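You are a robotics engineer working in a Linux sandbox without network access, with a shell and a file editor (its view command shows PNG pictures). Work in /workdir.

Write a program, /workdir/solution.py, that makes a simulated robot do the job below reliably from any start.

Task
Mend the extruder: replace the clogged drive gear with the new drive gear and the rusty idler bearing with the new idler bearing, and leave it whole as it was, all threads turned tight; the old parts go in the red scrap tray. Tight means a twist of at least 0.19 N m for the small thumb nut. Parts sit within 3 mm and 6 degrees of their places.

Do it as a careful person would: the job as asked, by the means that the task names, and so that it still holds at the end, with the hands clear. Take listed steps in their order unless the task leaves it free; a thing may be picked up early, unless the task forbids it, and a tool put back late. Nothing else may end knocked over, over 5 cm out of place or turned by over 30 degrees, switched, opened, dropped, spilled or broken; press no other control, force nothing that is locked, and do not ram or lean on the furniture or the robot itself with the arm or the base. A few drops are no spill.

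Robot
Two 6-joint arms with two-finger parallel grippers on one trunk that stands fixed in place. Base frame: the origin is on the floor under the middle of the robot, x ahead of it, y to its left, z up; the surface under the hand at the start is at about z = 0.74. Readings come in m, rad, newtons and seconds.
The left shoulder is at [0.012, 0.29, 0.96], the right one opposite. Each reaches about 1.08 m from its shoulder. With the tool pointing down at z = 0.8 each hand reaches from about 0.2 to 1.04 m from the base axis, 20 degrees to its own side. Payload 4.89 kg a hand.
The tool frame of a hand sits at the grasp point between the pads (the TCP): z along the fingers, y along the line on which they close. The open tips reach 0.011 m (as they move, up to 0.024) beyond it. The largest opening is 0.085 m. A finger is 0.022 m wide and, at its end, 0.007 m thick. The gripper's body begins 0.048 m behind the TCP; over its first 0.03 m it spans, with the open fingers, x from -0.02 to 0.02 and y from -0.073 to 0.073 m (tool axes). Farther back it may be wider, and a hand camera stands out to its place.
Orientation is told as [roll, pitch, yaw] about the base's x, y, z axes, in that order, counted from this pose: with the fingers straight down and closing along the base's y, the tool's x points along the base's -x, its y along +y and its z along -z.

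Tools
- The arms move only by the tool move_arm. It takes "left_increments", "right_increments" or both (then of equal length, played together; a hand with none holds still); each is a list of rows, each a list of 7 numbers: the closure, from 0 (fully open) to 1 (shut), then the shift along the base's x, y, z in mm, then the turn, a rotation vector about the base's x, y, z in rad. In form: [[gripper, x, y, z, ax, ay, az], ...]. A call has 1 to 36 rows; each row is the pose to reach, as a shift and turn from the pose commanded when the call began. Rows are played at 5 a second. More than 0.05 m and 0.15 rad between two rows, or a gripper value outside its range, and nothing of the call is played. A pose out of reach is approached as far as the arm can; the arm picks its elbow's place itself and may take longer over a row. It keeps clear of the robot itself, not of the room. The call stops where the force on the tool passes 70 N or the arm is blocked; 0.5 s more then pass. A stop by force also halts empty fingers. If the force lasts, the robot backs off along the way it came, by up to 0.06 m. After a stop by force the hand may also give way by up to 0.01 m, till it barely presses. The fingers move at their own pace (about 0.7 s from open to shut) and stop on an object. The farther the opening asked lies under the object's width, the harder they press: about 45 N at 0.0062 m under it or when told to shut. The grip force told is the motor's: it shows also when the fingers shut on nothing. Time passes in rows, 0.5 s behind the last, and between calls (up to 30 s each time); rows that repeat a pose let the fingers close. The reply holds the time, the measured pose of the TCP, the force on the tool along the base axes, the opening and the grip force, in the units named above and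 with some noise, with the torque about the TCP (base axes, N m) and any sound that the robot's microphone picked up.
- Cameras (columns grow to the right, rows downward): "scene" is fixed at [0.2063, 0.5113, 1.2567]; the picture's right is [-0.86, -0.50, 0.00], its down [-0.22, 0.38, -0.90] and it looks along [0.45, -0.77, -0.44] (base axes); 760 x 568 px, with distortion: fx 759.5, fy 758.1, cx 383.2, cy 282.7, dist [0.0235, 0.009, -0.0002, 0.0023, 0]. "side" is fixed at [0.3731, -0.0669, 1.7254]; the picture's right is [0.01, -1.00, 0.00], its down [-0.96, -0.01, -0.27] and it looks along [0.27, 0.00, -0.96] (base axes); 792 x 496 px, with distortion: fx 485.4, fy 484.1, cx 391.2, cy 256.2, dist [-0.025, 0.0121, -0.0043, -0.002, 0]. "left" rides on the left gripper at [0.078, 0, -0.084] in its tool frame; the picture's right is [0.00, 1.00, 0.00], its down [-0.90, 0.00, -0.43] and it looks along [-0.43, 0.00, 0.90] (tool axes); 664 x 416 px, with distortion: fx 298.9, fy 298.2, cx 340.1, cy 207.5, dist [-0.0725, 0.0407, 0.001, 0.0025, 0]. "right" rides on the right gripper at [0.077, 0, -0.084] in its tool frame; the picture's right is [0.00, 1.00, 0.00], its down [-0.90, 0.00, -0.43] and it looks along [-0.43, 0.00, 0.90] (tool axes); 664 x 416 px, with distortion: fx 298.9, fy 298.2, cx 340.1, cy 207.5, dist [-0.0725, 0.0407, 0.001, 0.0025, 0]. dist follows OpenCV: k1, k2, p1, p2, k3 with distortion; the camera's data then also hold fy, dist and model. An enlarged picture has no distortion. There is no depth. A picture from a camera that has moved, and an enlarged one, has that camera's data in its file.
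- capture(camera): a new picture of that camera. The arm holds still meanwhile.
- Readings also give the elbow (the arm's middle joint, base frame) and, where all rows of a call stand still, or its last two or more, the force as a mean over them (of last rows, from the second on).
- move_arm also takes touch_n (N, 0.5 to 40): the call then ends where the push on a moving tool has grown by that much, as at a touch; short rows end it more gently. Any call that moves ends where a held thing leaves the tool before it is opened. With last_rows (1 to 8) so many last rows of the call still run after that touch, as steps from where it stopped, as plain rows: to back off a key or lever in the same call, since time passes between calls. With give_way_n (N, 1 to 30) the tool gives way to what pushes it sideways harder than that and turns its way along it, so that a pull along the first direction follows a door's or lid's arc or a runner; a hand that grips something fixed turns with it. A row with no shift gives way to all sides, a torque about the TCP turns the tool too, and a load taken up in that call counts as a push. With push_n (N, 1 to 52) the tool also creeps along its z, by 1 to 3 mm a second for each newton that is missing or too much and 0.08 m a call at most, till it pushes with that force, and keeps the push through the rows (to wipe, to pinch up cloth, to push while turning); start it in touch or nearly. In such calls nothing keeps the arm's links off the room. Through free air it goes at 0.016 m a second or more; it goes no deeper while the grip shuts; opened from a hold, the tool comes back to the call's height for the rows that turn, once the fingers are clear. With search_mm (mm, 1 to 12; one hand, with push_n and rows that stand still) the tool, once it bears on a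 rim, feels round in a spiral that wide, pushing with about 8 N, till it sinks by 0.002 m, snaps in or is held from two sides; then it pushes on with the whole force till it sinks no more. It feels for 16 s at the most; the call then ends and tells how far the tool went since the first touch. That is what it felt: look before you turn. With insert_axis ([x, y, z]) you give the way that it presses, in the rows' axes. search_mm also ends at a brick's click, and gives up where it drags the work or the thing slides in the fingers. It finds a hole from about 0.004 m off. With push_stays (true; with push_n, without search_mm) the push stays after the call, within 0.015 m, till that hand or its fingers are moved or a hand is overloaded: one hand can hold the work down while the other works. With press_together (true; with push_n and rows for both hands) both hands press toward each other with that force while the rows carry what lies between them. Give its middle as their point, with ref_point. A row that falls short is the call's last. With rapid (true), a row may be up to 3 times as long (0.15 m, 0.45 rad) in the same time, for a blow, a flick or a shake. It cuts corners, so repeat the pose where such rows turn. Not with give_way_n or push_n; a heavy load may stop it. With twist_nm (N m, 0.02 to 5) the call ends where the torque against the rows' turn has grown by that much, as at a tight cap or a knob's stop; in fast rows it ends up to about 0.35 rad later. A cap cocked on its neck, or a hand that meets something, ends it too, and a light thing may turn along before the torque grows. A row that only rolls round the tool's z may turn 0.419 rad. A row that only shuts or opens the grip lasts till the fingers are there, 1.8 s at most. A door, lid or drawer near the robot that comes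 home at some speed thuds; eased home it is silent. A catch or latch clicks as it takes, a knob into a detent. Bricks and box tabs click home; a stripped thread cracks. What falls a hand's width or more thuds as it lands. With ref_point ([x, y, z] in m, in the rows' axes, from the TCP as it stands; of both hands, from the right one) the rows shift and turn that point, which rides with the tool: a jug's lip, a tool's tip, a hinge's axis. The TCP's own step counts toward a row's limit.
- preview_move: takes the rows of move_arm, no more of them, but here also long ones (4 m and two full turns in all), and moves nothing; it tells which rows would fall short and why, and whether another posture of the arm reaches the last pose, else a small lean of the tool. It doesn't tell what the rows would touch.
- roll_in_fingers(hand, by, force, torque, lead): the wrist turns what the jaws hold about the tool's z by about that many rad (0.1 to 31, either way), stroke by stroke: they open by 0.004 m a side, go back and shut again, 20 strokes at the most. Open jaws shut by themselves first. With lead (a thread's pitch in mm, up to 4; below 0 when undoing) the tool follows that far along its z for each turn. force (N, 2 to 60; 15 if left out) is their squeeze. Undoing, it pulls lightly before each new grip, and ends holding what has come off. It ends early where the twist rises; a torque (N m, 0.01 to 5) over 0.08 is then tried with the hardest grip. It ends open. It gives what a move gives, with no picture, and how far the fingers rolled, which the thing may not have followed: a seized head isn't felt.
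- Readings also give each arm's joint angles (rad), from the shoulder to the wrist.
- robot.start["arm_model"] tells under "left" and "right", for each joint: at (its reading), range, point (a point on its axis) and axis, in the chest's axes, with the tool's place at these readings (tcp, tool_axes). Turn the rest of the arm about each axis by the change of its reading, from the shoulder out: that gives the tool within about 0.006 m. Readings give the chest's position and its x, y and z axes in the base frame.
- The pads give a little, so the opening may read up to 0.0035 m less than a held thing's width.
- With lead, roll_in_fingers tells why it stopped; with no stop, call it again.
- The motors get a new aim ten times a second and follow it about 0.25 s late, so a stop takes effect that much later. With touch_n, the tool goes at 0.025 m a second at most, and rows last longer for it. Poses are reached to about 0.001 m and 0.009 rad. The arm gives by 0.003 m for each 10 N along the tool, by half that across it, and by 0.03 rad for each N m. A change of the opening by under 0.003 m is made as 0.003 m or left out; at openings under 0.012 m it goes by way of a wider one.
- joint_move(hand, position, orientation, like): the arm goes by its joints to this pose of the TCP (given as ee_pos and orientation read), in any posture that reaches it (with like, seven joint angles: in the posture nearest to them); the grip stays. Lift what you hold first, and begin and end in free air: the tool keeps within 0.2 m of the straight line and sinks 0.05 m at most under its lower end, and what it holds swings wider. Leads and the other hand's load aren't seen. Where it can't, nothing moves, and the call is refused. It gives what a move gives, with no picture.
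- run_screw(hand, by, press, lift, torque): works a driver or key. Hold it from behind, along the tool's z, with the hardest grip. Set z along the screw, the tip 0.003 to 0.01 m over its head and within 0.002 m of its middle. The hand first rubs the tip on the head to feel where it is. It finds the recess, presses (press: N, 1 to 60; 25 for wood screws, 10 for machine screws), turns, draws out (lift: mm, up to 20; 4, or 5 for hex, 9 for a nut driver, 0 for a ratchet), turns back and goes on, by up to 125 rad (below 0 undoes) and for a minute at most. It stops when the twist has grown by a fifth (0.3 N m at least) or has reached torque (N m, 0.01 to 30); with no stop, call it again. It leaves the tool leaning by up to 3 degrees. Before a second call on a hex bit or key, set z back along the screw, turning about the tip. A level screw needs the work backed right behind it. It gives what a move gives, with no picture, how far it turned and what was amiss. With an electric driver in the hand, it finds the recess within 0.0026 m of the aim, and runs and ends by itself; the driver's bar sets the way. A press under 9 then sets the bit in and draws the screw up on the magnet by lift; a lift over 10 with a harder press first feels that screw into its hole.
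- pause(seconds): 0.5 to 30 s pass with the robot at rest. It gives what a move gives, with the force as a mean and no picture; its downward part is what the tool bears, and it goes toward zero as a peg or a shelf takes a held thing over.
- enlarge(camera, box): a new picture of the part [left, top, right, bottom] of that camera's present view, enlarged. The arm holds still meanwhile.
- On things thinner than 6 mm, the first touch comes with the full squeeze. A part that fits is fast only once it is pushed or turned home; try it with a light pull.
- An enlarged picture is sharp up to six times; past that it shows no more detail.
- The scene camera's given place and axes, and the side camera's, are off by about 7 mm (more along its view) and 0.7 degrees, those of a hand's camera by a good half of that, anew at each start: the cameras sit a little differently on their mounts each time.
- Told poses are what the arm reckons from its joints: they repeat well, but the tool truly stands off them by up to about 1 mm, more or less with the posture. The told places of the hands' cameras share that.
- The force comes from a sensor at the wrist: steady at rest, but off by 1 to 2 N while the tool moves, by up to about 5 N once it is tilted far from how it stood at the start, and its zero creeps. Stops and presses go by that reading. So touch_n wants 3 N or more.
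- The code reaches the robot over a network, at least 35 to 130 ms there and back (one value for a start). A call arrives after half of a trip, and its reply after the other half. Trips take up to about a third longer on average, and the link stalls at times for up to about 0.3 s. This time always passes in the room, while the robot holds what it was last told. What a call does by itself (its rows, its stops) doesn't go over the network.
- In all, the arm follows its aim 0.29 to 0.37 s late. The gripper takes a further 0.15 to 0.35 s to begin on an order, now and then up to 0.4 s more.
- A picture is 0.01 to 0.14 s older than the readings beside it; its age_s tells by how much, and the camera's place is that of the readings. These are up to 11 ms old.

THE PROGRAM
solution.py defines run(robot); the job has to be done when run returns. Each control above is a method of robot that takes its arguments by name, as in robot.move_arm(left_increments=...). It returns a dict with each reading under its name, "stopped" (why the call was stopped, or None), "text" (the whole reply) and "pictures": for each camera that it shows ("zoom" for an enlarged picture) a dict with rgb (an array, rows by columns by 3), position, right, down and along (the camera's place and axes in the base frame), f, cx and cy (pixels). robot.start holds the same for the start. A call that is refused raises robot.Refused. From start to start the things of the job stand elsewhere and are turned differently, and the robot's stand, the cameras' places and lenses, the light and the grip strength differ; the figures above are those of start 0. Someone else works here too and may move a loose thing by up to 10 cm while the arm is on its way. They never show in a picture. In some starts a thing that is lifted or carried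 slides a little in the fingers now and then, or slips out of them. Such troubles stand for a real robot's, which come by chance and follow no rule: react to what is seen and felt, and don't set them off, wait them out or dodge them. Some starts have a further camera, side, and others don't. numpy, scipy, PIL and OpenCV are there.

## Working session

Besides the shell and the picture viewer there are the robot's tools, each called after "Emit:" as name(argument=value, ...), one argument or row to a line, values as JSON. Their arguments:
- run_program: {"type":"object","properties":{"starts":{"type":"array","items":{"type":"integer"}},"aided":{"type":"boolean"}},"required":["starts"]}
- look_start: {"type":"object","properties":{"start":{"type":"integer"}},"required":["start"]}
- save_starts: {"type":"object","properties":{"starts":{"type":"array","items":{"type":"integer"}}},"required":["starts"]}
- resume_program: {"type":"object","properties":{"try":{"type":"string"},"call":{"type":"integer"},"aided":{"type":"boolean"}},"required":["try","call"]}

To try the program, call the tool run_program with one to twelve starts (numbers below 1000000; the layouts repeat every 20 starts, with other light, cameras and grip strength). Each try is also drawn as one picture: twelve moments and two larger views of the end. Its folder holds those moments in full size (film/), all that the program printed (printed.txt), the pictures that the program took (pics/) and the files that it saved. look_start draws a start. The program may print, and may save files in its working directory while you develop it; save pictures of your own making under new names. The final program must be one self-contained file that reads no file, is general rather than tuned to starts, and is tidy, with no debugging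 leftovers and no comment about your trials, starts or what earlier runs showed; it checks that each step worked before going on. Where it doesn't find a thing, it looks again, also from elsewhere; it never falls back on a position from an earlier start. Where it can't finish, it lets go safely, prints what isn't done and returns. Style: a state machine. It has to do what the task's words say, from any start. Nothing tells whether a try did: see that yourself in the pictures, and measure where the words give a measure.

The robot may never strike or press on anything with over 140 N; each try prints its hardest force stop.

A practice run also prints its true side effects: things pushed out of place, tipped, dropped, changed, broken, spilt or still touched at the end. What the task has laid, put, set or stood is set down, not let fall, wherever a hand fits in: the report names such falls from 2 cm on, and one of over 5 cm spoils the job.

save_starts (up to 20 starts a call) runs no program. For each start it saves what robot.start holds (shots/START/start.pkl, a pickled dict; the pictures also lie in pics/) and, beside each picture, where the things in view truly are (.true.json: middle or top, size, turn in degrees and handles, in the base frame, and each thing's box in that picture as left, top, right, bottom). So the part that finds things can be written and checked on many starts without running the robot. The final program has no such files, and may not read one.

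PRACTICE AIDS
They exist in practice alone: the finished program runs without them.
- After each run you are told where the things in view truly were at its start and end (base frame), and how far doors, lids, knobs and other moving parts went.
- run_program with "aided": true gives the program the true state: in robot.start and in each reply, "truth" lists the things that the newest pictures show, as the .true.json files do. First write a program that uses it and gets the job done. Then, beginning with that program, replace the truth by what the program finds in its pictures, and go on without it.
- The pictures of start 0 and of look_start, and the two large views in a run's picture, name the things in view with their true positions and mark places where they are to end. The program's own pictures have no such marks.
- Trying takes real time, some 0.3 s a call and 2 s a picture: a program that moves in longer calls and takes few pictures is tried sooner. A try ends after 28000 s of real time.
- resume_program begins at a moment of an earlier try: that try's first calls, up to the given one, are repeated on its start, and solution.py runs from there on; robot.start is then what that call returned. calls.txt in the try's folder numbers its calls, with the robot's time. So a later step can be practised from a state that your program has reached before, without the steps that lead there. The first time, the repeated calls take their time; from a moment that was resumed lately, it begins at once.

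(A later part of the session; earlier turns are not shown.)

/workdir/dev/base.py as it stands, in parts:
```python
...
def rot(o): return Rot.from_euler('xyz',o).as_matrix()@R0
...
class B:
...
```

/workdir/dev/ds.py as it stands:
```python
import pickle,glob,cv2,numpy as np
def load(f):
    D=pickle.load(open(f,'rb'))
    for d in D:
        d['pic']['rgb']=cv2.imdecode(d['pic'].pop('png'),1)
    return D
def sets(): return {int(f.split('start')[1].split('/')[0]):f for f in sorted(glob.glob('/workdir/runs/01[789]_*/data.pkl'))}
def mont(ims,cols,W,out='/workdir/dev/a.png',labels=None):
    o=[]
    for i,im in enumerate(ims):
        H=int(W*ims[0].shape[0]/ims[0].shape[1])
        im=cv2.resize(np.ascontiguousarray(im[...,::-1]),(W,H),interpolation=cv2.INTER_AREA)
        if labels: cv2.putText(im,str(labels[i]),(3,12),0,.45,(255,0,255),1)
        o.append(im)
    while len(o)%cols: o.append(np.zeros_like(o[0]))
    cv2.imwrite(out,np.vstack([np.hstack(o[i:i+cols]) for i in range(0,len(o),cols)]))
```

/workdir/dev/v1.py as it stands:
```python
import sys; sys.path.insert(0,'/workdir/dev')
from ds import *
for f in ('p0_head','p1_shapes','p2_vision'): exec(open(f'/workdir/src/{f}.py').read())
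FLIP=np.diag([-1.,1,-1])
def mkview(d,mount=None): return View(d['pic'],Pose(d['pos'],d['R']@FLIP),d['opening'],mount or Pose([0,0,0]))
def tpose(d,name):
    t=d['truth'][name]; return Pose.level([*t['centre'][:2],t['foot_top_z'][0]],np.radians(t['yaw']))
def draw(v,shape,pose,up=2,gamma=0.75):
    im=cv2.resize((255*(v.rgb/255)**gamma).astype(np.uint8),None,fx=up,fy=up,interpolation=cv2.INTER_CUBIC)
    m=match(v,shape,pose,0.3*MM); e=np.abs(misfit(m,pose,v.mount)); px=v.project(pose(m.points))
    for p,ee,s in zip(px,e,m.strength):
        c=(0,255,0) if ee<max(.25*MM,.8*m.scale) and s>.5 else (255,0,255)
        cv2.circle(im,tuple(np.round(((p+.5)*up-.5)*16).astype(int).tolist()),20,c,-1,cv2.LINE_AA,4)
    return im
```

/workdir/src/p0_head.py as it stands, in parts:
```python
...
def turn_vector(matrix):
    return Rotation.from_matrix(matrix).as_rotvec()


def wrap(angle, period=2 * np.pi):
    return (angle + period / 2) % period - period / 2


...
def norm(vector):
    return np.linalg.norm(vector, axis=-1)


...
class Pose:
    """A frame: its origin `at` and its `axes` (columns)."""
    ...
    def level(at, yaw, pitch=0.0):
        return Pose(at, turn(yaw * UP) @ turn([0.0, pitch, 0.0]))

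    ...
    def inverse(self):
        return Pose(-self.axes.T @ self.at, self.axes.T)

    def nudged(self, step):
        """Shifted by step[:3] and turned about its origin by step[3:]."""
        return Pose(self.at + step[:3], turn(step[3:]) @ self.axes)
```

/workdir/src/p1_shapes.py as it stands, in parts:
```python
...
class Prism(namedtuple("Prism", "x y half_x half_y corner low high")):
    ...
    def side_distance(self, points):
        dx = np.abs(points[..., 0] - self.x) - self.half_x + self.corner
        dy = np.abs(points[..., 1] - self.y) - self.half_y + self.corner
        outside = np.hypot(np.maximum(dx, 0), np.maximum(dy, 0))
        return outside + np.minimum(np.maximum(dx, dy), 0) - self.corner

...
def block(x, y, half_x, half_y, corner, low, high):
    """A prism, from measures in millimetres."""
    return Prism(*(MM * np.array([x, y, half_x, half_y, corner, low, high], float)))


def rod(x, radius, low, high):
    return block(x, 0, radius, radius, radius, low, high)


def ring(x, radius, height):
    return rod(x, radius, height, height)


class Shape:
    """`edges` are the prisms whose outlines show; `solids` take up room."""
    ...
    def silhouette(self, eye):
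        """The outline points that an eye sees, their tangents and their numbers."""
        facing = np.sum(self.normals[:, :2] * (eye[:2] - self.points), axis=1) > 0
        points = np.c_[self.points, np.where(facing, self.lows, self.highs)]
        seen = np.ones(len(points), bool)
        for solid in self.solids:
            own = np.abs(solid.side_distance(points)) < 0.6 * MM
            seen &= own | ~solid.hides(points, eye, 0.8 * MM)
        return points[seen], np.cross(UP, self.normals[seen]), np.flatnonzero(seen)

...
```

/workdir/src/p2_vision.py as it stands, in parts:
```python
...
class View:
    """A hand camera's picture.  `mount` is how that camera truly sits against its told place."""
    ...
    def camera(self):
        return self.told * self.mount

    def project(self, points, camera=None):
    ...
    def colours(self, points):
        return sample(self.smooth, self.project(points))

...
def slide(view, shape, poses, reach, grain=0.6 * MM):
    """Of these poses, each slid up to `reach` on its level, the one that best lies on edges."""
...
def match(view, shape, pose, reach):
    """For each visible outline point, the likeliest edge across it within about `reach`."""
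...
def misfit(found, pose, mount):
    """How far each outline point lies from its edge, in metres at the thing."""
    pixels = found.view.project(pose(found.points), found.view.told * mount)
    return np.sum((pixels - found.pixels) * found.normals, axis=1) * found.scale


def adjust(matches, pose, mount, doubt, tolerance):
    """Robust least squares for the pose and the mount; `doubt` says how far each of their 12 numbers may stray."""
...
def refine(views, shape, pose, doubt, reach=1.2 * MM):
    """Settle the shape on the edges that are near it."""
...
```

View /workdir/dev/a.png

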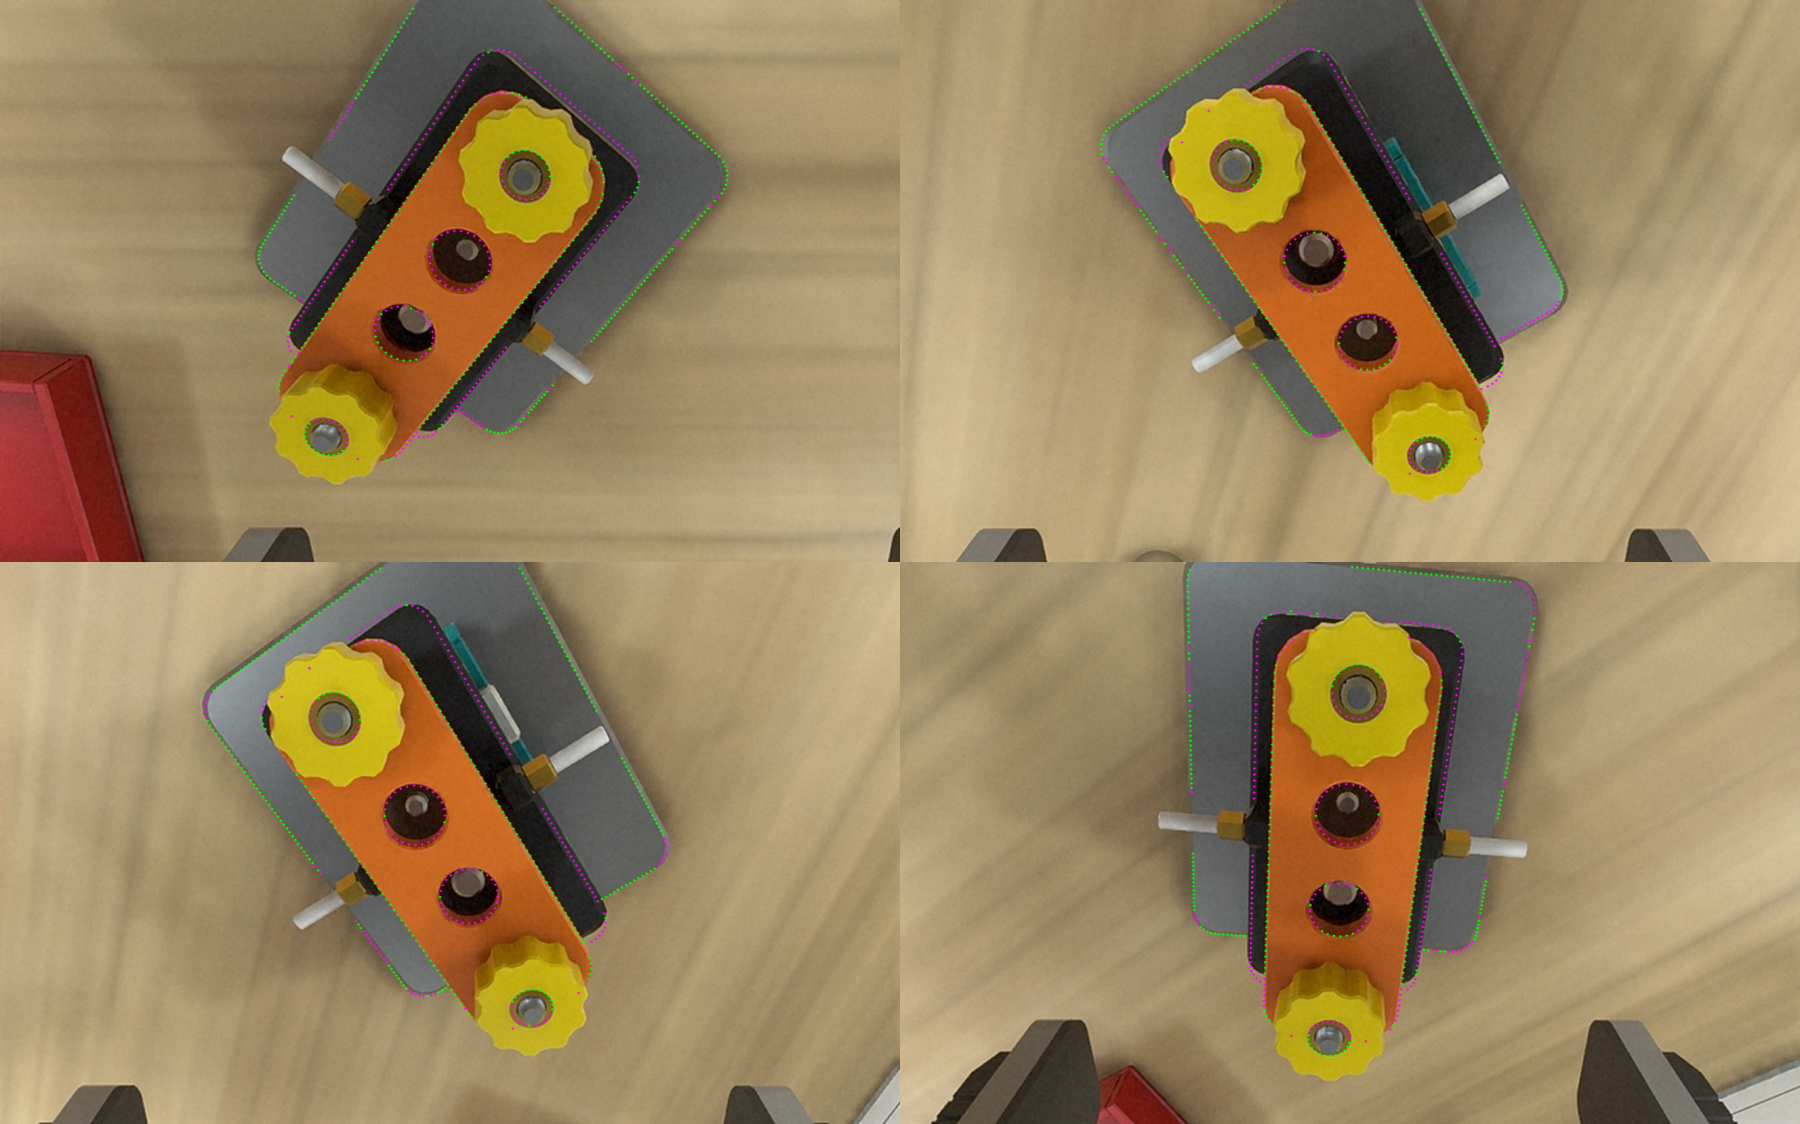

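```bash
cd /workdir; python3 - <<'E'
s=open('src/p1_shapes.py').read()
s=s.replace("""            own = np.abs(solid.side_distance(points)) < 0.6 * MM
""","""            own = np.array([edge[:4] == solid[:4] for edge in self.edges])[self.owner]
""")
open('src/p1_shapes.py','w').write(s)
E
cat > dev/bundle.py <<'E'
exec(open('/workdir/dev/v1.py').read())
def dim_rates(m,shape,pose,names,build,dims):
    """d misfit / d dim, by the change of each outline along its normal and in height"""
    out=[]; n=shape.normals[m.numbers]; own=shape.owner[m.numbers]; E0=np.array(shape.edges)
    low=np.isclose(m.points[:,2],shape.lows[m.numbers])&~np.isclose(shape.lows,shape.highs)[m.numbers]
    e0=misfit(m,pose,m.view.mount)
    for k in names:
        d=(np.array(build({**dims,k:dims[k]+0.01})[0])-E0)[own]
        ax,ay=np.abs(n[:,0]),np.abs(n[:,1])
        dn=d[:,0]*n[:,0]+d[:,1]*n[:,1]+d[:,2]*ax+d[:,3]*ay+d[:,4]*(1-ax-ay)
        P=m.points+dn[:,None]*n+np.where(low,d[:,5],d[:,6])[:,None]*UP
        out.append((misfit(m._replace(points=P),pose,m.view.mount)-e0)/0.01)
    return np.array(out).T
def bundle(groups,build,dims,names,reaches,doubt):
    """groups: list of [views,pose]; views share a mount"""
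    for reach in reaches:
        S=Shape(*build(dims)); H=np.eye(len(names))*1e-1; g=np.zeros(len(names)); qs=[]; free=np.flatnonzero(doubt)
        for G in groups:
            views,pose=G; tol=max(reach*0.7,0.15*MM)
            ms=[match(v,S,pose,reach) for v in views]
            pose,mount=adjust(ms,pose,views[0].mount,doubt,tol); G[1]=pose
            for v in views: v.mount=mount
            f=lambda s: np.concatenate([misfit(m,pose.nudged(s[:6]),mount.nudged(s[6:])) for m in ms])
            e=f(np.zeros(12)); J=np.array([f(1e-5*np.eye(12)[i])-e for i in free]).T/1e-5
            K=np.vstack([dim_rates(m,S,pose,names,build,dims) for m in ms])
            w=np.concatenate([m.strength for m in ms])/(1+(e/tol)**2)**2/(0.5*MM)**2
            A=J.T@(w[:,None]*J)+np.diag(1/np.array(doubt)[free]**2); B=J.T@(w[:,None]*K)
            H+=K.T@(w[:,None]*K)-B.T@np.linalg.solve(A,B); g+=K.T@(w*e)-B.T@np.linalg.solve(A,J.T@(w*e))
            qs.append(np.mean(np.abs(e)<0.25*MM))
        st=-np.linalg.solve(H,g)*1.5
        for k,s in zip(names,st): dims[k]+=s
        print(reach,'q',np.round(np.mean(qs),3),np.round(min(qs),3),{k:round(float(dims[k]),2) for k in names},flush=True)
    return dims
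E
cat > dev/e2.py <<'E'
exec(open('/workdir/dev/bundle.py').read())
dims=dict(px=60,py=50,pr=8,plo=0.5,phi=3.5,dx=47,dy=24,dr=6,dlo=48.5,dhi=53.5,cx=46,cy=16,cr=9,clo=74.5,chi=79.5,wx=11,wr=7,wz=80,sx=37,ir=4.6,iz=92)
def build(d):
    PLATE=block(0,0,d['px'],d['py'],d['pr'],d['plo'],d['phi']); DECK=block(0,0,d['dx'],d['dy'],d['dr'],d['dlo'],d['dhi']); COV=block(0,0,d['cx'],d['cy'],d['cr'],d['clo'],d['chi'])
    FIT=[block(0,s*33,4.5,11,0,54,65) for s in(-1,1)]+[block(0,s*19.5,4,3.5,0,54,64) for s in(-1,1)]
    NUTS=[rod(s*37,12.5,80,92) for s in(-1,1)]
    SLV=[rod(s*37,6.5,54,74) for s in(-1,1)]
    return [PLATE,DECK,COV]+[ring(s*d['wx'],d['wr'],d['wz']) for s in(-1,1)]+[ring(s*d['sx'],d['ir'],d['iz']) for s in(-1,1)],[DECK,COV,block(0,0,33,22,2,4,48)]+FIT+NUTS+SLV
S=Shape(*build(dims)); groups=[]; tags=[]
for n,f in list(sets().items())[:10]:
    D=load(f)
    for h in('left','right'):
        ds=[d for d in D if d['tag'].startswith('cal') and d['hand']==h]
        vs=[mkview(d) for d in ds]; p=tpose(ds[0],'extruder body'); ms=[]
        for v in vs:
            a=slide(v,S,[Pose.level(p.at,p.yaw+a) for a in(-.02,0,.02)],0.014,grain=1*MM)
            g=refine([v],S,a.pose,[.01,.01,.01,.02,.02,.05],reach=2*MM); ms.append(match(v,S,g.pose,.5*MM))
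        pose,mount=p,Pose([0,0,0])
        for tol in(20*MM,3*MM,.5*MM): pose,mount=adjust(ms,pose,mount,[.1,.1,0,0,0,.1]+[.01]*3+[.02]*3,tol)
        for v in vs: v.mount=mount
        groups.append([vs,pose]); tags.append((n,h,p))
names=[k for k in dims if k not in('wz',)]
bundle(groups,build,dims,names,[1*MM,.8*MM,.6*MM,.4*MM,.4*MM,.3*MM,.3*MM,.3*MM,.3*MM],[.1,.1,0,.003,.003,.1]+[.01]*3+[.02]*3)
S=Shape(*build(dims))
for (vs,pose),(n,h,p) in zip(groups,tags):
    o=[refine([v],S,pose,[.01,.01,.01,0,0,.05],reach=.5*MM) for v in vs]
    print(n,h,np.round((pose.at-p.at)*1000,1),np.round(np.degrees([wrap(pose.yaw-p.yaw),pose.tilt]),2),'mount',np.round(vs[0].mount.at*1000,1),np.round(np.degrees(turn_vector(vs[0].mount.axes)),2),'dev',np.round(np.max([np.abs(f.pose.at-pose.at) for f in o],0)*1000,2),np.round([f.quality for f in o],2))
mont([draw(v,S,groups[1][1]) for v in groups[1][0][1:3]],2,900)
E
time python3 dev/e2.py
```

```text
0.001 q 0.592 0.478 {'px': 60.17, 'py': 50.07, 'pr': 7.95, 'plo': 7.53, 'phi': 5.14, 'dx': 46.86, 'dy': 23.9, 'dr': 6.37, 'dlo': 49.06, 'dhi': 52.53, 'cx': 46.25, 'cy': 16.15, 'cr': 8.78, 'clo': 75.12, 'chi': 79.89, 'wx': 10.95, 'wr': 6.87, 'sx': 36.95, 'ir': 4.91, 'iz': 92.62}
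0.0008 q 0.789 0.706 {'px': 60.13, 'py': 50.05, 'pr': 8.19, 'plo': 5.38, 'phi': 6.31, 'dx': 46.87, 'dy': 23.92, 'dr': 6.22, 'dlo': 49.27, 'dhi': 52.82, 'cx': 46.1, 'cy': 16.1, 'cr': 8.6, 'clo': 74.99, 'chi': 79.8, 'wx': 10.97, 'wr': 6.9, 'sx': 36.97, 'ir': 4.82, 'iz': 92.45}
0.0006 q 0.886 0.787 {'px': 60.08, 'py': 50.05, 'pr': 8.46, 'plo': 6.78, 'phi': 6.82, 'dx': 46.88, 'dy': 23.92, 'dr': 6.25, 'dlo': 49.28, 'dhi': 52.76, 'cx': 46.14, 'cy': 16.12, 'cr': 8.66, 'clo': 75.0, 'chi': 79.83, 'wx': 10.97, 'wr': 6.9, 'sx': 36.98, 'ir': 4.85, 'iz': 92.48}
0.0004 q 0.895 0.789 {'px': 60.07, 'py': 50.05, 'pr': 8.47, 'plo': 6.78, 'phi': 6.86, 'dx': 46.89, 'dy': 23.92, 'dr': 6.27, 'dlo': 49.22, 'dhi': 52.73, 'cx': 46.12, 'cy': 16.12, 'cr': 8.64, 'clo': 75.04, 'chi': 79.83, 'wx': 10.97, 'wr': 6.9, 'sx': 36.97, 'ir': 4.84, 'iz': 92.47}
0.0004 q 0.895 0.777 {'px': 60.07, 'py': 50.05, 'pr': 8.47, 'plo': 6.85, 'phi': 6.87, 'dx': 46.89, 'dy': 23.93, 'dr': 6.27, 'dlo': 49.14, 'dhi': 52.73, 'cx': 46.12, 'cy': 16.12, 'cr': 8.65, 'clo': 75.04, 'chi': 79.83, 'wx': 10.97, 'wr': 6.9, 'sx': 36.97, 'ir': 4.84, 'iz': 92.47}
0.0003 q 0.891 0.779 {'px': 60.06, 'py': 50.05, 'pr': 8.47, 'plo': 6.86, 'phi': 6.87, 'dx': 46.9, 'dy': 23.93, 'dr': 6.29, 'dlo': 49.1, 'dhi': 52.69, 'cx': 46.12, 'cy': 16.12, 'cr': 8.64, 'clo': 75.04, 'chi': 79.82, 'wx': 10.97, 'wr': 6.9, 'sx': 36.97, 'ir': 4.84, 'iz': 92.47}
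0.0003 q 0.89 0.81 {'px': 60.06, 'py': 50.05, 'pr': 8.47, 'plo': 6.9, 'phi': 6.88, 'dx': 46.9, 'dy': 23.94, 'dr': 6.29, 'dlo': 49.05, 'dhi': 52.69, 'cx': 46.12, 'cy': 16.12, 'cr': 8.63, 'clo': 75.04, 'chi': 79.83, 'wx': 10.97, 'wr': 6.9, 'sx': 36.97, 'ir': 4.84, 'iz': 92.47}
0.0003 q 0.89 0.818 {'px': 60.06, 'py': 50.05, 'pr': 8.47, 'plo': 6.92, 'phi': 6.88, 'dx': 46.9, 'dy': 23.94, 'dr': 6.29, 'dlo': 49.03, 'dhi': 52.68, 'cx': 46.12, 'cy': 16.12, 'cr': 8.63, 'clo': 75.04, 'chi': 79.83, 'wx': 10.97, 'wr': 6.9, 'sx': 36.97, 'ir': 4.84, 'iz': 92.47}
0.0003 q 0.888 0.816 {'px': 60.06, 'py': 50.05, 'pr': 8.47, 'plo': 6.91, 'phi': 6.89, 'dx': 46.9, 'dy': 23.94, 'dr': 6.29, 'dlo': 49.01, 'dhi': 52.68, 'cx': 46.12, 'cy': 16.12, 'cr': 8.63, 'clo': 75.03, 'chi': 79.83, 'wx': 10.97, 'wr': 6.9, 'sx': 36.98, 'ir': 4.84, 'iz': 92.47}
101 left [-0.2  0.3  0. ] [0.65 0.06] mount [ 1.5  5.  -6.3] [ 0.08  0.47 -0.41] dev [0.05 0.04 0.15] [0.85 0.8  0.83 0.88 0.9 ]
101 right [-1.3  0.9  0. ] [0.36 0.13] mount [3.2 1.  4.9] [-0.28 -0.15  0.18] dev [0.03 0.06 0.16] [0.88 0.87 0.91 0.94 0.86]
102 left [-0.3 -0.2  0. ] [-0.06  0.03] mount [ 2.3  0.3 -8.6] [ 0.5  -0.35 -0.11] dev [0.13 0.12 0.23] [0.96 0.94 0.93 0.95 0.99]
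102 right [ 0.1 -0.1  0. ] [-0.56  0.1 ] mount [ 2.5  5.7 -3.4] [0.2  0.02 0.45] dev [0.19 0.28 0.3 ] [0.86 0.84 0.83 0.95 0.92]
103 left [0.9 0.5 0. ] [-0.42  0.05] mount [0.7 2.5 8.5] [-0.15  0.29  0.21] dev [0.1 0.2 0.2] [0.9  0.95 0.91 0.92 0.88]
103 right [-0.7  1.3  0. ] [-0.63  0.02] mount [-1.3 -3.   2.8] [ 0.31 -0.2   0.57] dev [0.08 0.06 0.21] [0.96 0.95 0.96 0.98 0.95]
104 left [-0.2  0.7  0. ] [-0.54  0.09] mount [-1.9 -5.  10.3] [-0.01 -0.17  0.52] dev [0.1  0.55 0.19] [0.93 0.93 0.95 0.94 0.9 ]
104 right [-0.1  0.9  0. ] [-0.3   0.02] mount [0.7 0.2 5.4] [ 0.22 -0.06  0.02] dev [0.09 0.06 0.25] [0.89 0.89 0.94 0.95 0.91]
105 left [ 0.2 -0.1  0. ] [0.4  0.05] mount [-1.6 -0.4 -2.4] [-0.18  0.09 -0.51] dev [0.24 0.06 0.22] [0.94 0.97 0.94 0.89 0.92]
105 right [-0.9  0.7  0. ] [0.32 0.03] mount [-2.   3.7 -5. ] [-0.21 -0.07 -0.03] dev [0.07 0.21 0.15] [0.9  0.9  0.88 0.92 0.91]
106 left [ 0.6 -0.6  0. ] [0.58 0.11] mount [ 1.8 -1.8 -8. ] [ 0.21 -0.12  0.08] dev [0.04 0.07 0.19] [0.91 0.9  0.96 0.91 0.98]
106 right [ 0.8 -0.1  0. ] [0.36 0.08] mount [-4.6 -0.1 -0.1] [ 0.34 -0.11  0.11] dev [0.11 0.24 0.29] [0.95 0.92 0.91 0.95 0.94]
107 left [-0.9 -0.   0. ] [-0.23  0.05] mount [-3.3 -5.3 -7.8] [-0.03 -0.36  0.59] dev [0.1  0.23 0.34] [0.94 0.93 0.94 0.92 0.94]
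107 right [-0.9  0.6  0. ] [0.14 0.04] mount [ 5.2 -1.1  6.6] [-0.35  0.04  0.27] dev [0.11 0.08 0.44] [0.89 0.88 0.94 0.98 0.95]
108 left [-0.7  0.1  0. ] [-0.09  0.02] mount [-3.3  0.2 -7.3] [ 0.28 -0.32  0.17] dev [0.14 0.17 0.16] [0.94 0.96 0.93 0.93 0.93]
108 right [-0.2  0.3  0. ] [0.17 0.06] mount [-0.9  1.8 -8.1] [ 0.11  0.71 -0.83] dev [0.26 0.1  0.21] [0.9  0.89 0.88 0.86 0.95]
109 left [ 0.3 -0.1  0. ] [0.09 0.07] mount [ 4.8  0.7 -1.6] [ 0.35 -0.2   0.07] dev [0.67 0.58 0.1 ] [0.93 0.95 0.96 0.97 0.99]
109 right [-0.7 -0.5  0. ] [-0.09  0.05] mount [-1.6  0.7  4.2] [ 0.46 -0.63  0.2 ] dev [0.13 0.07 0.25] [0.95 0.88 0.88 0.94 0.89]
110 left [-0.7  1.   0. ] [-0.09  0.16] mount [2.6 1.1 6.1] [ 0.09  0.48 -0.33] dev [0.44 0.23 0.38] [0.89 0.99 0.99 0.92 0.88]
110 right [0.2 0.6 0. ] [-0.3   0.07] mount [-1.6  3.9 -4.9] [ 0.17  0.23 -0.36] dev [0.09 0.19 0.37] [0.86 0.92 0.97 0.94 0.91]
real	0m49.637s
user	0m59.037s
sys	0m1.907s
```

```bash
cd /workdir; cat >> dev/v1.py <<'E'
def ortho(v,pose,z,hx,hy,res):
    X,Y=np.meshgrid(np.arange(-hx,hx,res)+res/2,-np.arange(-hy,hy,res)-res/2)
    uv=v.project(pose(np.dstack([X,Y,0*X+z]))).astype(np.float32)
    return np.clip(cv2.remap(v.rgb,uv[...,0],uv[...,1],cv2.INTER_CUBIC),0,255).astype(np.uint8)
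def old(f,h='right',mount=None):
    from base import rot
    o=pickle.load(open('/workdir/runs/'+f+'.pkl','rb'))
    return View(list(o['pictures'].values())[0],Pose(o[h+'_ee_pos'],rot(o[h+'_orientation'])@FLIP),o[h+'_opening'],mount or Pose([0,0,0]))
E
cat > dev/e3.py <<'E'
exec(open('/workdir/dev/bundle.py').read())
PLATE=block(0,0,60.06,50.05,8.5,6.9,6.9); DECK=block(0,0,46.9,23.94,6.3,49,52.7); COV=block(0,0,46.12,16.12,8.6,75,79.8)
FIT=[block(0,s*33,4.5,11,0,54,65) for s in(-1,1)]+[block(0,s*19.5,4,3.5,0,54,64) for s in(-1,1)]
S=Shape([PLATE,DECK,COV]+[ring(s*11,6.9,80) for s in(-1,1)]+[ring(s*37,4.84,92.4) for s in(-1,1)],[DECK,COV,block(0,0,33,22,2,4,48)]+FIT+[rod(s*37,12.5,80,92) for s in(-1,1)]+[rod(s*37,6.5,54,74) for s in(-1,1)])
cal={}
for n,f in sets().items():
    D=load(f)
    for h in('left','right'):
        ds=[d for d in D if d['tag'].startswith('cal') and d['hand']==h]
        vs=[mkview(d) for d in ds]; p=tpose(ds[0],'extruder body'); ms=[]
        for v in vs:
            a=slide(v,S,[Pose.level(p.at,p.yaw+a) for a in(-.02,0,.02)],0.016,grain=1*MM)
            g=refine([v],S,a.pose,[.01,.01,.01,.02,.02,.05],reach=2*MM); ms.append(match(v,S,g.pose,.4*MM))
        pose,mount=p,Pose([0,0,0])
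        for tol in(20*MM,3*MM,.5*MM,.3*MM): pose,mount=adjust(ms,pose,mount,[.1,.1,0,0,0,.1]+[.01]*3+[.02]*3,tol)
        for v in vs: v.mount=mount
        cal[n,h]=(mount.at,mount.axes,pose.at,pose.axes)
        o=[refine([v],S,pose,[.01,.01,.01,0,0,.05],reach=.5*MM) for v in vs]
        if n>110: print(n,h,np.round([norm(f.pose.at-pose.at)*1000 for f in o],2),np.round([f.quality for f in o],2))
        if (n,h)==(103,'right'): keep=vs,pose
pickle.dump(cal,open('dev/cal.pkl','wb'))
vs,pose=keep
ims=[ortho(v,pose*Pose([s*37*MM,0,0]),.0922,.016,.016,.00008) for v in(vs[1],vs[4]) for s in(-1,1)]
for im in ims:
    for r in(3,4.8,11,12.5): cv2.circle(im,(3192,3192),int(r/.08*16),(0,0,255),1,cv2.LINE_AA,4)
mont(ims,4,400)
E
time python3 dev/e3.py
```

```text
111 left [0.25 0.09 0.09 0.25 0.09] [0.93 0.97 0.97 0.9  0.93]
111 right [0.19 0.11 0.04 0.17 0.28] [0.9  0.9  0.95 0.91 0.91]
112 left [0.18 0.14 0.08 0.26 0.13] [0.98 0.94 0.95 0.95 0.94]
112 right [0.32 0.22 0.2  0.05 0.09] [0.9  0.84 0.87 0.89 0.96]
113 left [0.15 0.23 0.08 0.12 0.04] [0.94 0.94 0.93 0.91 0.97]
113 right [0.48 0.22 0.34 0.15 0.14] [0.95 0.95 0.95 0.97 0.96]
114 left [0.12 0.12 0.14 0.35 0.34] [0.96 0.96 0.95 0.94 0.94]
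114 right [0.22 0.3  0.16 0.11 0.14] [0.9  0.92 0.85 0.9  0.88]
115 left [0.02 0.05 0.26 0.2  0.39] [0.94 0.94 0.96 0.93 0.85]
115 right [0.29 0.09 0.06 0.17 0.08] [0.82 0.87 0.83 0.87 0.9 ]
116 left [0.09 0.06 0.08 0.22 0.18] [0.88 0.97 0.96 0.95 0.89]
116 right [0.11 0.21 0.15 0.11 0.09] [0.93 0.97 0.95 0.94 0.95]
real	0m42.733s
user	0m42.563s
sys	0m0.863s
```

View /workdir/dev/a.png

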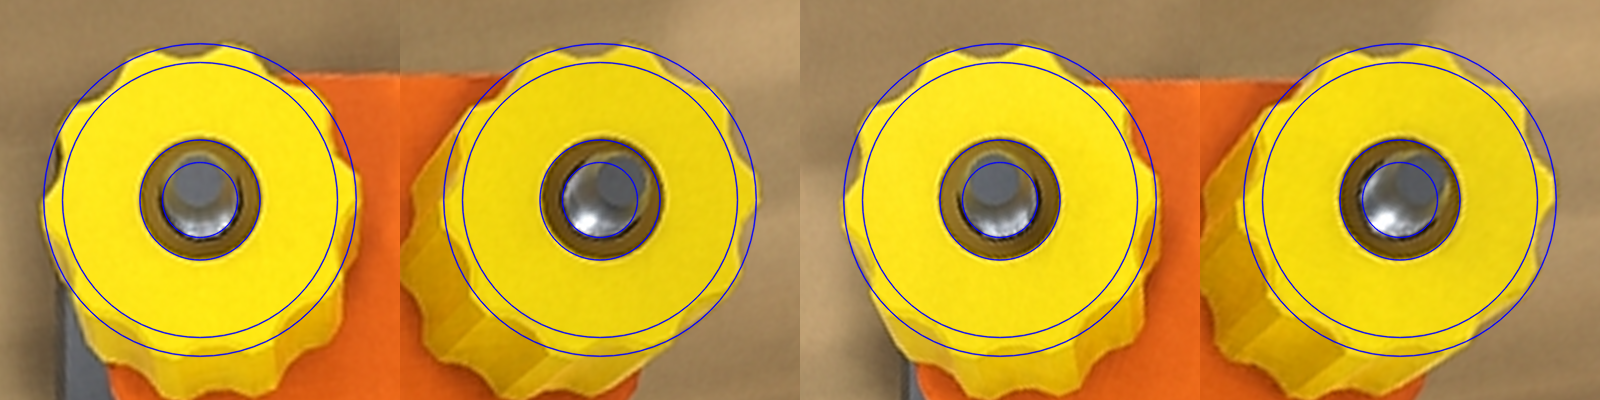

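```bash
cd /workdir; cat > dev/e4.py <<'E'
exec(open('/workdir/dev/bundle.py').read())
cal=pickle.load(open('dev/cal.pkl','rb'))
TH=[];RR=[];near={'new drive gear':[],'new idler bearing':[]}
for n,f in sets().items():
    for d in load(f):
        c=cal[n,d['hand']]; v=mkview(d,Pose(c[0],c[1]))
        if d['tag'].startswith('near'): near[d['tag'][5:]].append([[v],tpose(d,d['tag'][5:])])
        if d['tag'] in('cal1','cal4','cal2'):
            for s in(-1,1):
                P=Pose(c[2],c[3])*Pose([s*37*MM,0,0]); eye=P.inverse()(v.camera.at)
                th=np.radians(np.arange(0,360,1.5)); r=np.arange(10,14.5,.05)*MM
                pts=np.dstack([np.outer(np.cos(th),r),np.outer(np.sin(th),r),np.full((len(th),len(r)),.0917)])
                col=v.colours(P(pts)); g=norm(col[:,4:]-col[:,:-4]); k=g.argmax(1)+2
                far=(np.cos(th)*eye[0]+np.sin(th)*eye[1])<-0.7*np.hypot(*eye[:2])
                TH+=list(np.round(np.degrees(th[far]),1)%36); RR+=list(r[k][far]/MM)
TH,RR=np.array(TH),np.array(RR)
print([(float(t),round(float(np.median(RR[TH==t])),2)) for t in np.unique(TH)])
def gear(d): return [rod(0,d['r'],d['lo'],d['hi']),ring(0,d['rt'],14),ring(0,d['b'],d['bz'])],[]
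def bear(d): return [rod(0,d['r'],d['lo'],d['hi']),ring(0,d['so'],d['sz']),ring(0,d['si'],d['sz']),ring(0,d['b'],d['bz'])],[]
ims=[]
for name,build,dims in(('new drive gear',gear,dict(r=9,lo=0,hi=14,rt=9,b=2.7,bz=14)),('new idler bearing',bear,dict(r=11,lo=.5,hi=9.5,so=9.7,si=5.5,sz=10,b=4,bz=9.5))):
    S=Shape(*build(dims)); G=near[name]
    for g in G:
        a=slide(g[0][0],S,[g[1]],.005,grain=.4*MM); b=refine(g[0],S,a.pose,[.01,.01,0,0,0,0],reach=.8*MM); g[1]=b.pose
    bundle(G,build,dims,list(dims),[.5*MM,.4*MM,.3*MM,.3*MM,.3*MM],[.1,.1,0,0,0,0]+[0]*6)
    S=Shape(*build(dims))
    o=[refine(g[0],S,g[1],[.01,.01,.01,0,0,0],reach=.5*MM) for g in G]
    print('dz free',np.round([(f.pose.at-g[1].at)[2]*1000 for f,g in zip(o,G)],1)); print(np.round([f.quality for f in o],2))
    ims+=[draw(g[0][0],S,g[1])[200:630,400:930] for g in G[:10]]
mont(ims,5,360)
E
time python3 dev/e4.py
```

```text
[(0.0, 12.75), (1.5, 12.8), (3.0, 12.8), (4.5, 12.8), (6.0, 12.8), (7.5, 12.8), (9.0, 12.75), (10.5, 12.6), (12.0, 12.4), (13.5, 12.2), (15.0, 12.0), (16.5, 11.85), (18.0, 11.7), (19.5, 11.65), (21.0, 11.65), (22.5, 11.6), (24.0, 11.65), (25.5, 11.65), (27.0, 11.7), (28.5, 11.85), (30.0, 12.0), (31.5, 12.2), (33.0, 12.4), (34.5, 12.6)]
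0.0005 q 0.965 0.942 {'r': 8.91, 'lo': -0.47, 'hi': 14.32, 'rt': 9.0, 'b': 2.51, 'bz': 14.05}
0.0004 q 0.975 0.971 {'r': 8.94, 'lo': -0.31, 'hi': 14.19, 'rt': 9.0, 'b': 2.6, 'bz': 14.03}
0.0003 q 0.982 0.962 {'r': 8.96, 'lo': -0.26, 'hi': 14.13, 'rt': 9.0, 'b': 2.56, 'bz': 14.03}
0.0003 q 0.981 0.962 {'r': 8.96, 'lo': -0.26, 'hi': 14.14, 'rt': 9.0, 'b': 2.58, 'bz': 14.04}
0.0003 q 0.981 0.962 {'r': 8.96, 'lo': -0.26, 'hi': 14.13, 'rt': 9.0, 'b': 2.57, 'bz': 14.03}
dz free [-0.7  0.3  0.6  0.5  0.   0.1 -0.1 -0.  -0.1  0.3 -0.  -0.2 -0.7  0.3
 -0.1  0.4]
[0.97 0.97 0.92 0.94 0.88 0.96 0.9  0.95 0.95 0.89 0.96 0.91 0.98 0.98
 0.86 0.99]
0.0005 q 0.944 0.893 {'r': 11.03, 'lo': 1.0, 'hi': 9.23, 'so': 9.5, 'si': 5.52, 'sz': 10.53, 'b': 4.03, 'bz': 9.68}
0.0004 q 0.984 0.963 {'r': 11.03, 'lo': 1.33, 'hi': 9.37, 'so': 9.58, 'si': 5.5, 'sz': 10.65, 'b': 4.01, 'bz': 9.97}
0.0003 q 0.987 0.957 {'r': 11.02, 'lo': 1.54, 'hi': 9.53, 'so': 9.53, 'si': 5.5, 'sz': 10.88, 'b': 4.02, 'bz': 10.12}
0.0003 q 0.984 0.956 {'r': 11.01, 'lo': 1.73, 'hi': 9.68, 'so': 9.54, 'si': 5.49, 'sz': 11.03, 'b': 4.01, 'bz': 10.31}
0.0003 q 0.984 0.949 {'r': 11.01, 'lo': 1.87, 'hi': 9.8, 'so': 9.52, 'si': 5.49, 'sz': 11.18, 'b': 4.01, 'bz': 10.45}
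dz free [ 0.2  0.1  0.1 -0.1  0.3 -0.1 -0.5 -0.2 -0.1 -0.2  0.1  0.2 -0.  -0.3
 -0.3  0.3]
[0.96 0.9  0.91 0.94 0.9  0.94 0.91 0.86 0.92 0.94 0.91 0.96 0.87 0.88
 0.91 0.93]
real	0m8.584s
user	0m7.979s
sys	0m0.777s
```

View /workdir/dev/a.png

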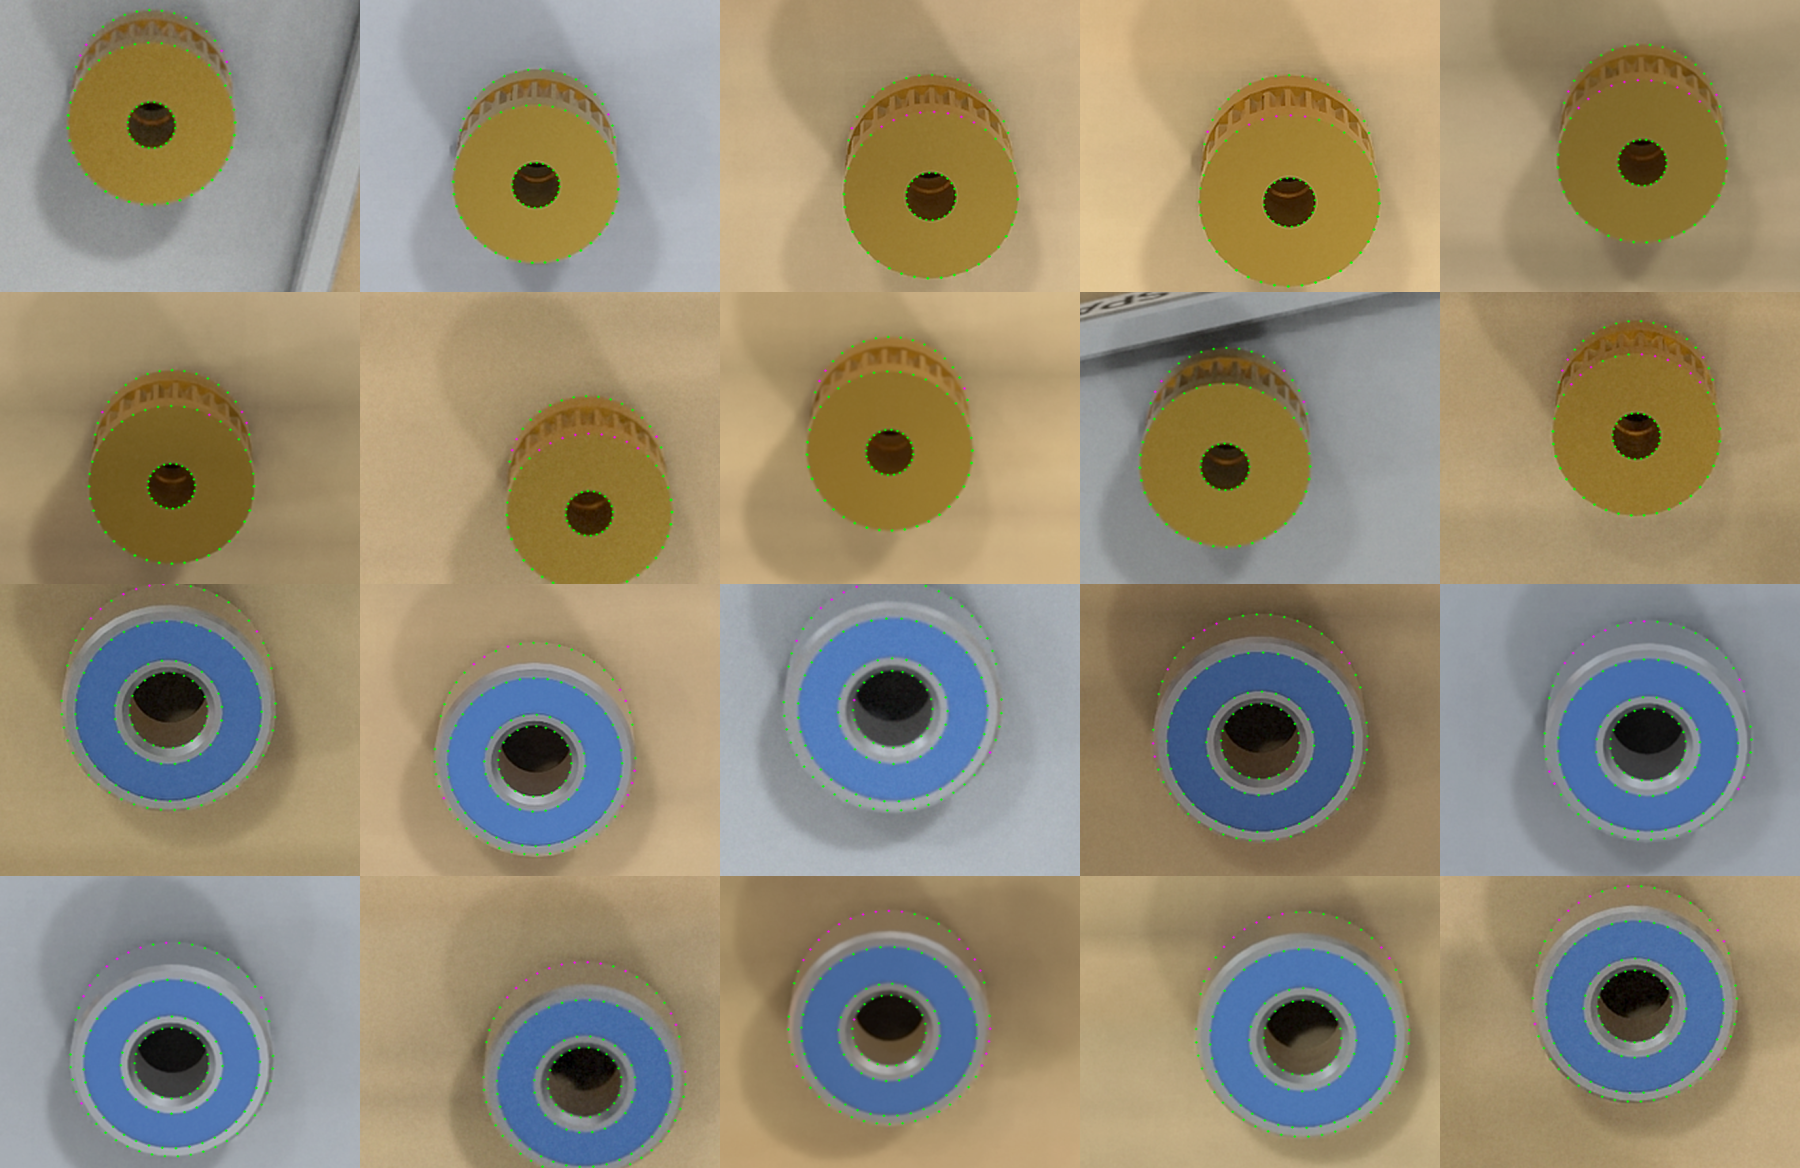

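```bash
cd /workdir; cat > dev/e5.py <<'E'
exec(open('/workdir/dev/bundle.py').read())
PLATE=block(0,0,60.06,50.05,8.5,6.9,6.9); DECK=block(0,0,46.9,23.94,6.3,49,52.7)
FIT=[block(0,s*33,4.5,11,0,54,65) for s in(-1,1)]+[block(0,s*19.5,4,3.5,0,54,64) for s in(-1,1)]
dims=dict(sx=37,sr=2,sz=95,pr=3,pz=72,hr=1.7,hz=72,px=11,hx=11)
def build(d): return [PLATE,DECK]+[ring(s*d['sx'],d['sr'],d['sz']) for s in(-1,1)]+[ring(d['px'],d['pr'],d['pz']),ring(-d['hx'],d['hr'],d['hz'])],[DECK,block(0,0,33,22,2,4,48)]+FIT+[rod(s*37,3,54,94) for s in(-1,1)]+[rod(11,4,54,71),rod(-11,2.5,54,71)]
S=Shape(*build(dims))
vs=[old('007_start20/deck%d'%i) for i in range(4)]; p=Pose.level([.5485,-.0673,.74],np.radians(-152)); ms=[]
for v in vs:
    a=slide(v,S,[Pose.level(p.at,p.yaw+a) for a in(-.02,0,.02)],0.016,grain=1*MM)
    g=refine([v],S,a.pose,[.01,.01,.01,.02,.02,.05],reach=2*MM); ms.append(match(v,S,g.pose,.4*MM)); print(g.quality)
pose,mount=p,Pose([0,0,0])
for tol in(20*MM,3*MM,.5*MM,.3*MM): pose,mount=adjust(ms,pose,mount,[.1,.1,0,0,0,.1]+[.01]*3+[.02]*3,tol)
for v in vs: v.mount=mount
print(pose.at,np.degrees(pose.yaw),mount.at,turn_vector(mount.axes))
G=[[vs,pose]]
bundle(G,build,dims,list(dims),[.4*MM,.3*MM,.2*MM,.2*MM,.2*MM],[.1,.1,0,0,0,.1]+[.01]*3+[.02]*3)
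pose=G[0][1]; S=Shape(*build(dims)); mount=vs[0].mount
pickle.dump((mount.at,mount.axes),open('dev/m20.pkl','wb'))
ims=[]
for v in vs:
    im=draw(v,S,pose,up=3); ims.append(im)
mont(ims,2,950)
E
time python3 dev/e5.py
```

```text
0.8877098560333252
0.9442405104637146
0.8535406589508057
0.5480750799179077
[ 0.54881364 -0.06809942  0.74      ] -152.06788342407893 [-0.00174117 -0.00311686  0.00328627] [ 2.44955978e-03 -4.62398457e-03 -1.20103202e-05]
0.0004 q 0.754 0.754 {'sx': 36.99, 'sr': 1.96, 'sz': 95.36, 'pr': 2.82, 'pz': 71.85, 'hr': 1.58, 'hz': 72.17, 'px': 11.04, 'hx': 11.09}
0.0003 q 0.834 0.834 {'sx': 36.99, 'sr': 1.97, 'sz': 95.46, 'pr': 2.87, 'pz': 71.72, 'hr': 1.56, 'hz': 72.48, 'px': 10.97, 'hx': 11.05}
0.0002 q 0.857 0.857 {'sx': 36.99, 'sr': 1.97, 'sz': 95.49, 'pr': 2.86, 'pz': 71.65, 'hr': 1.57, 'hz': 72.47, 'px': 10.96, 'hx': 11.04}
0.0002 q 0.869 0.869 {'sx': 36.99, 'sr': 1.97, 'sz': 95.5, 'pr': 2.86, 'pz': 71.61, 'hr': 1.57, 'hz': 72.47, 'px': 10.95, 'hx': 11.03}
0.0002 q 0.869 0.869 {'sx': 36.99, 'sr': 1.97, 'sz': 95.52, 'pr': 2.86, 'pz': 71.59, 'hr': 1.57, 'hz': 72.47, 'px': 10.95, 'hx': 11.04}
real	0m2.059s
user	0m2.154s
sys	0m0.176s
```

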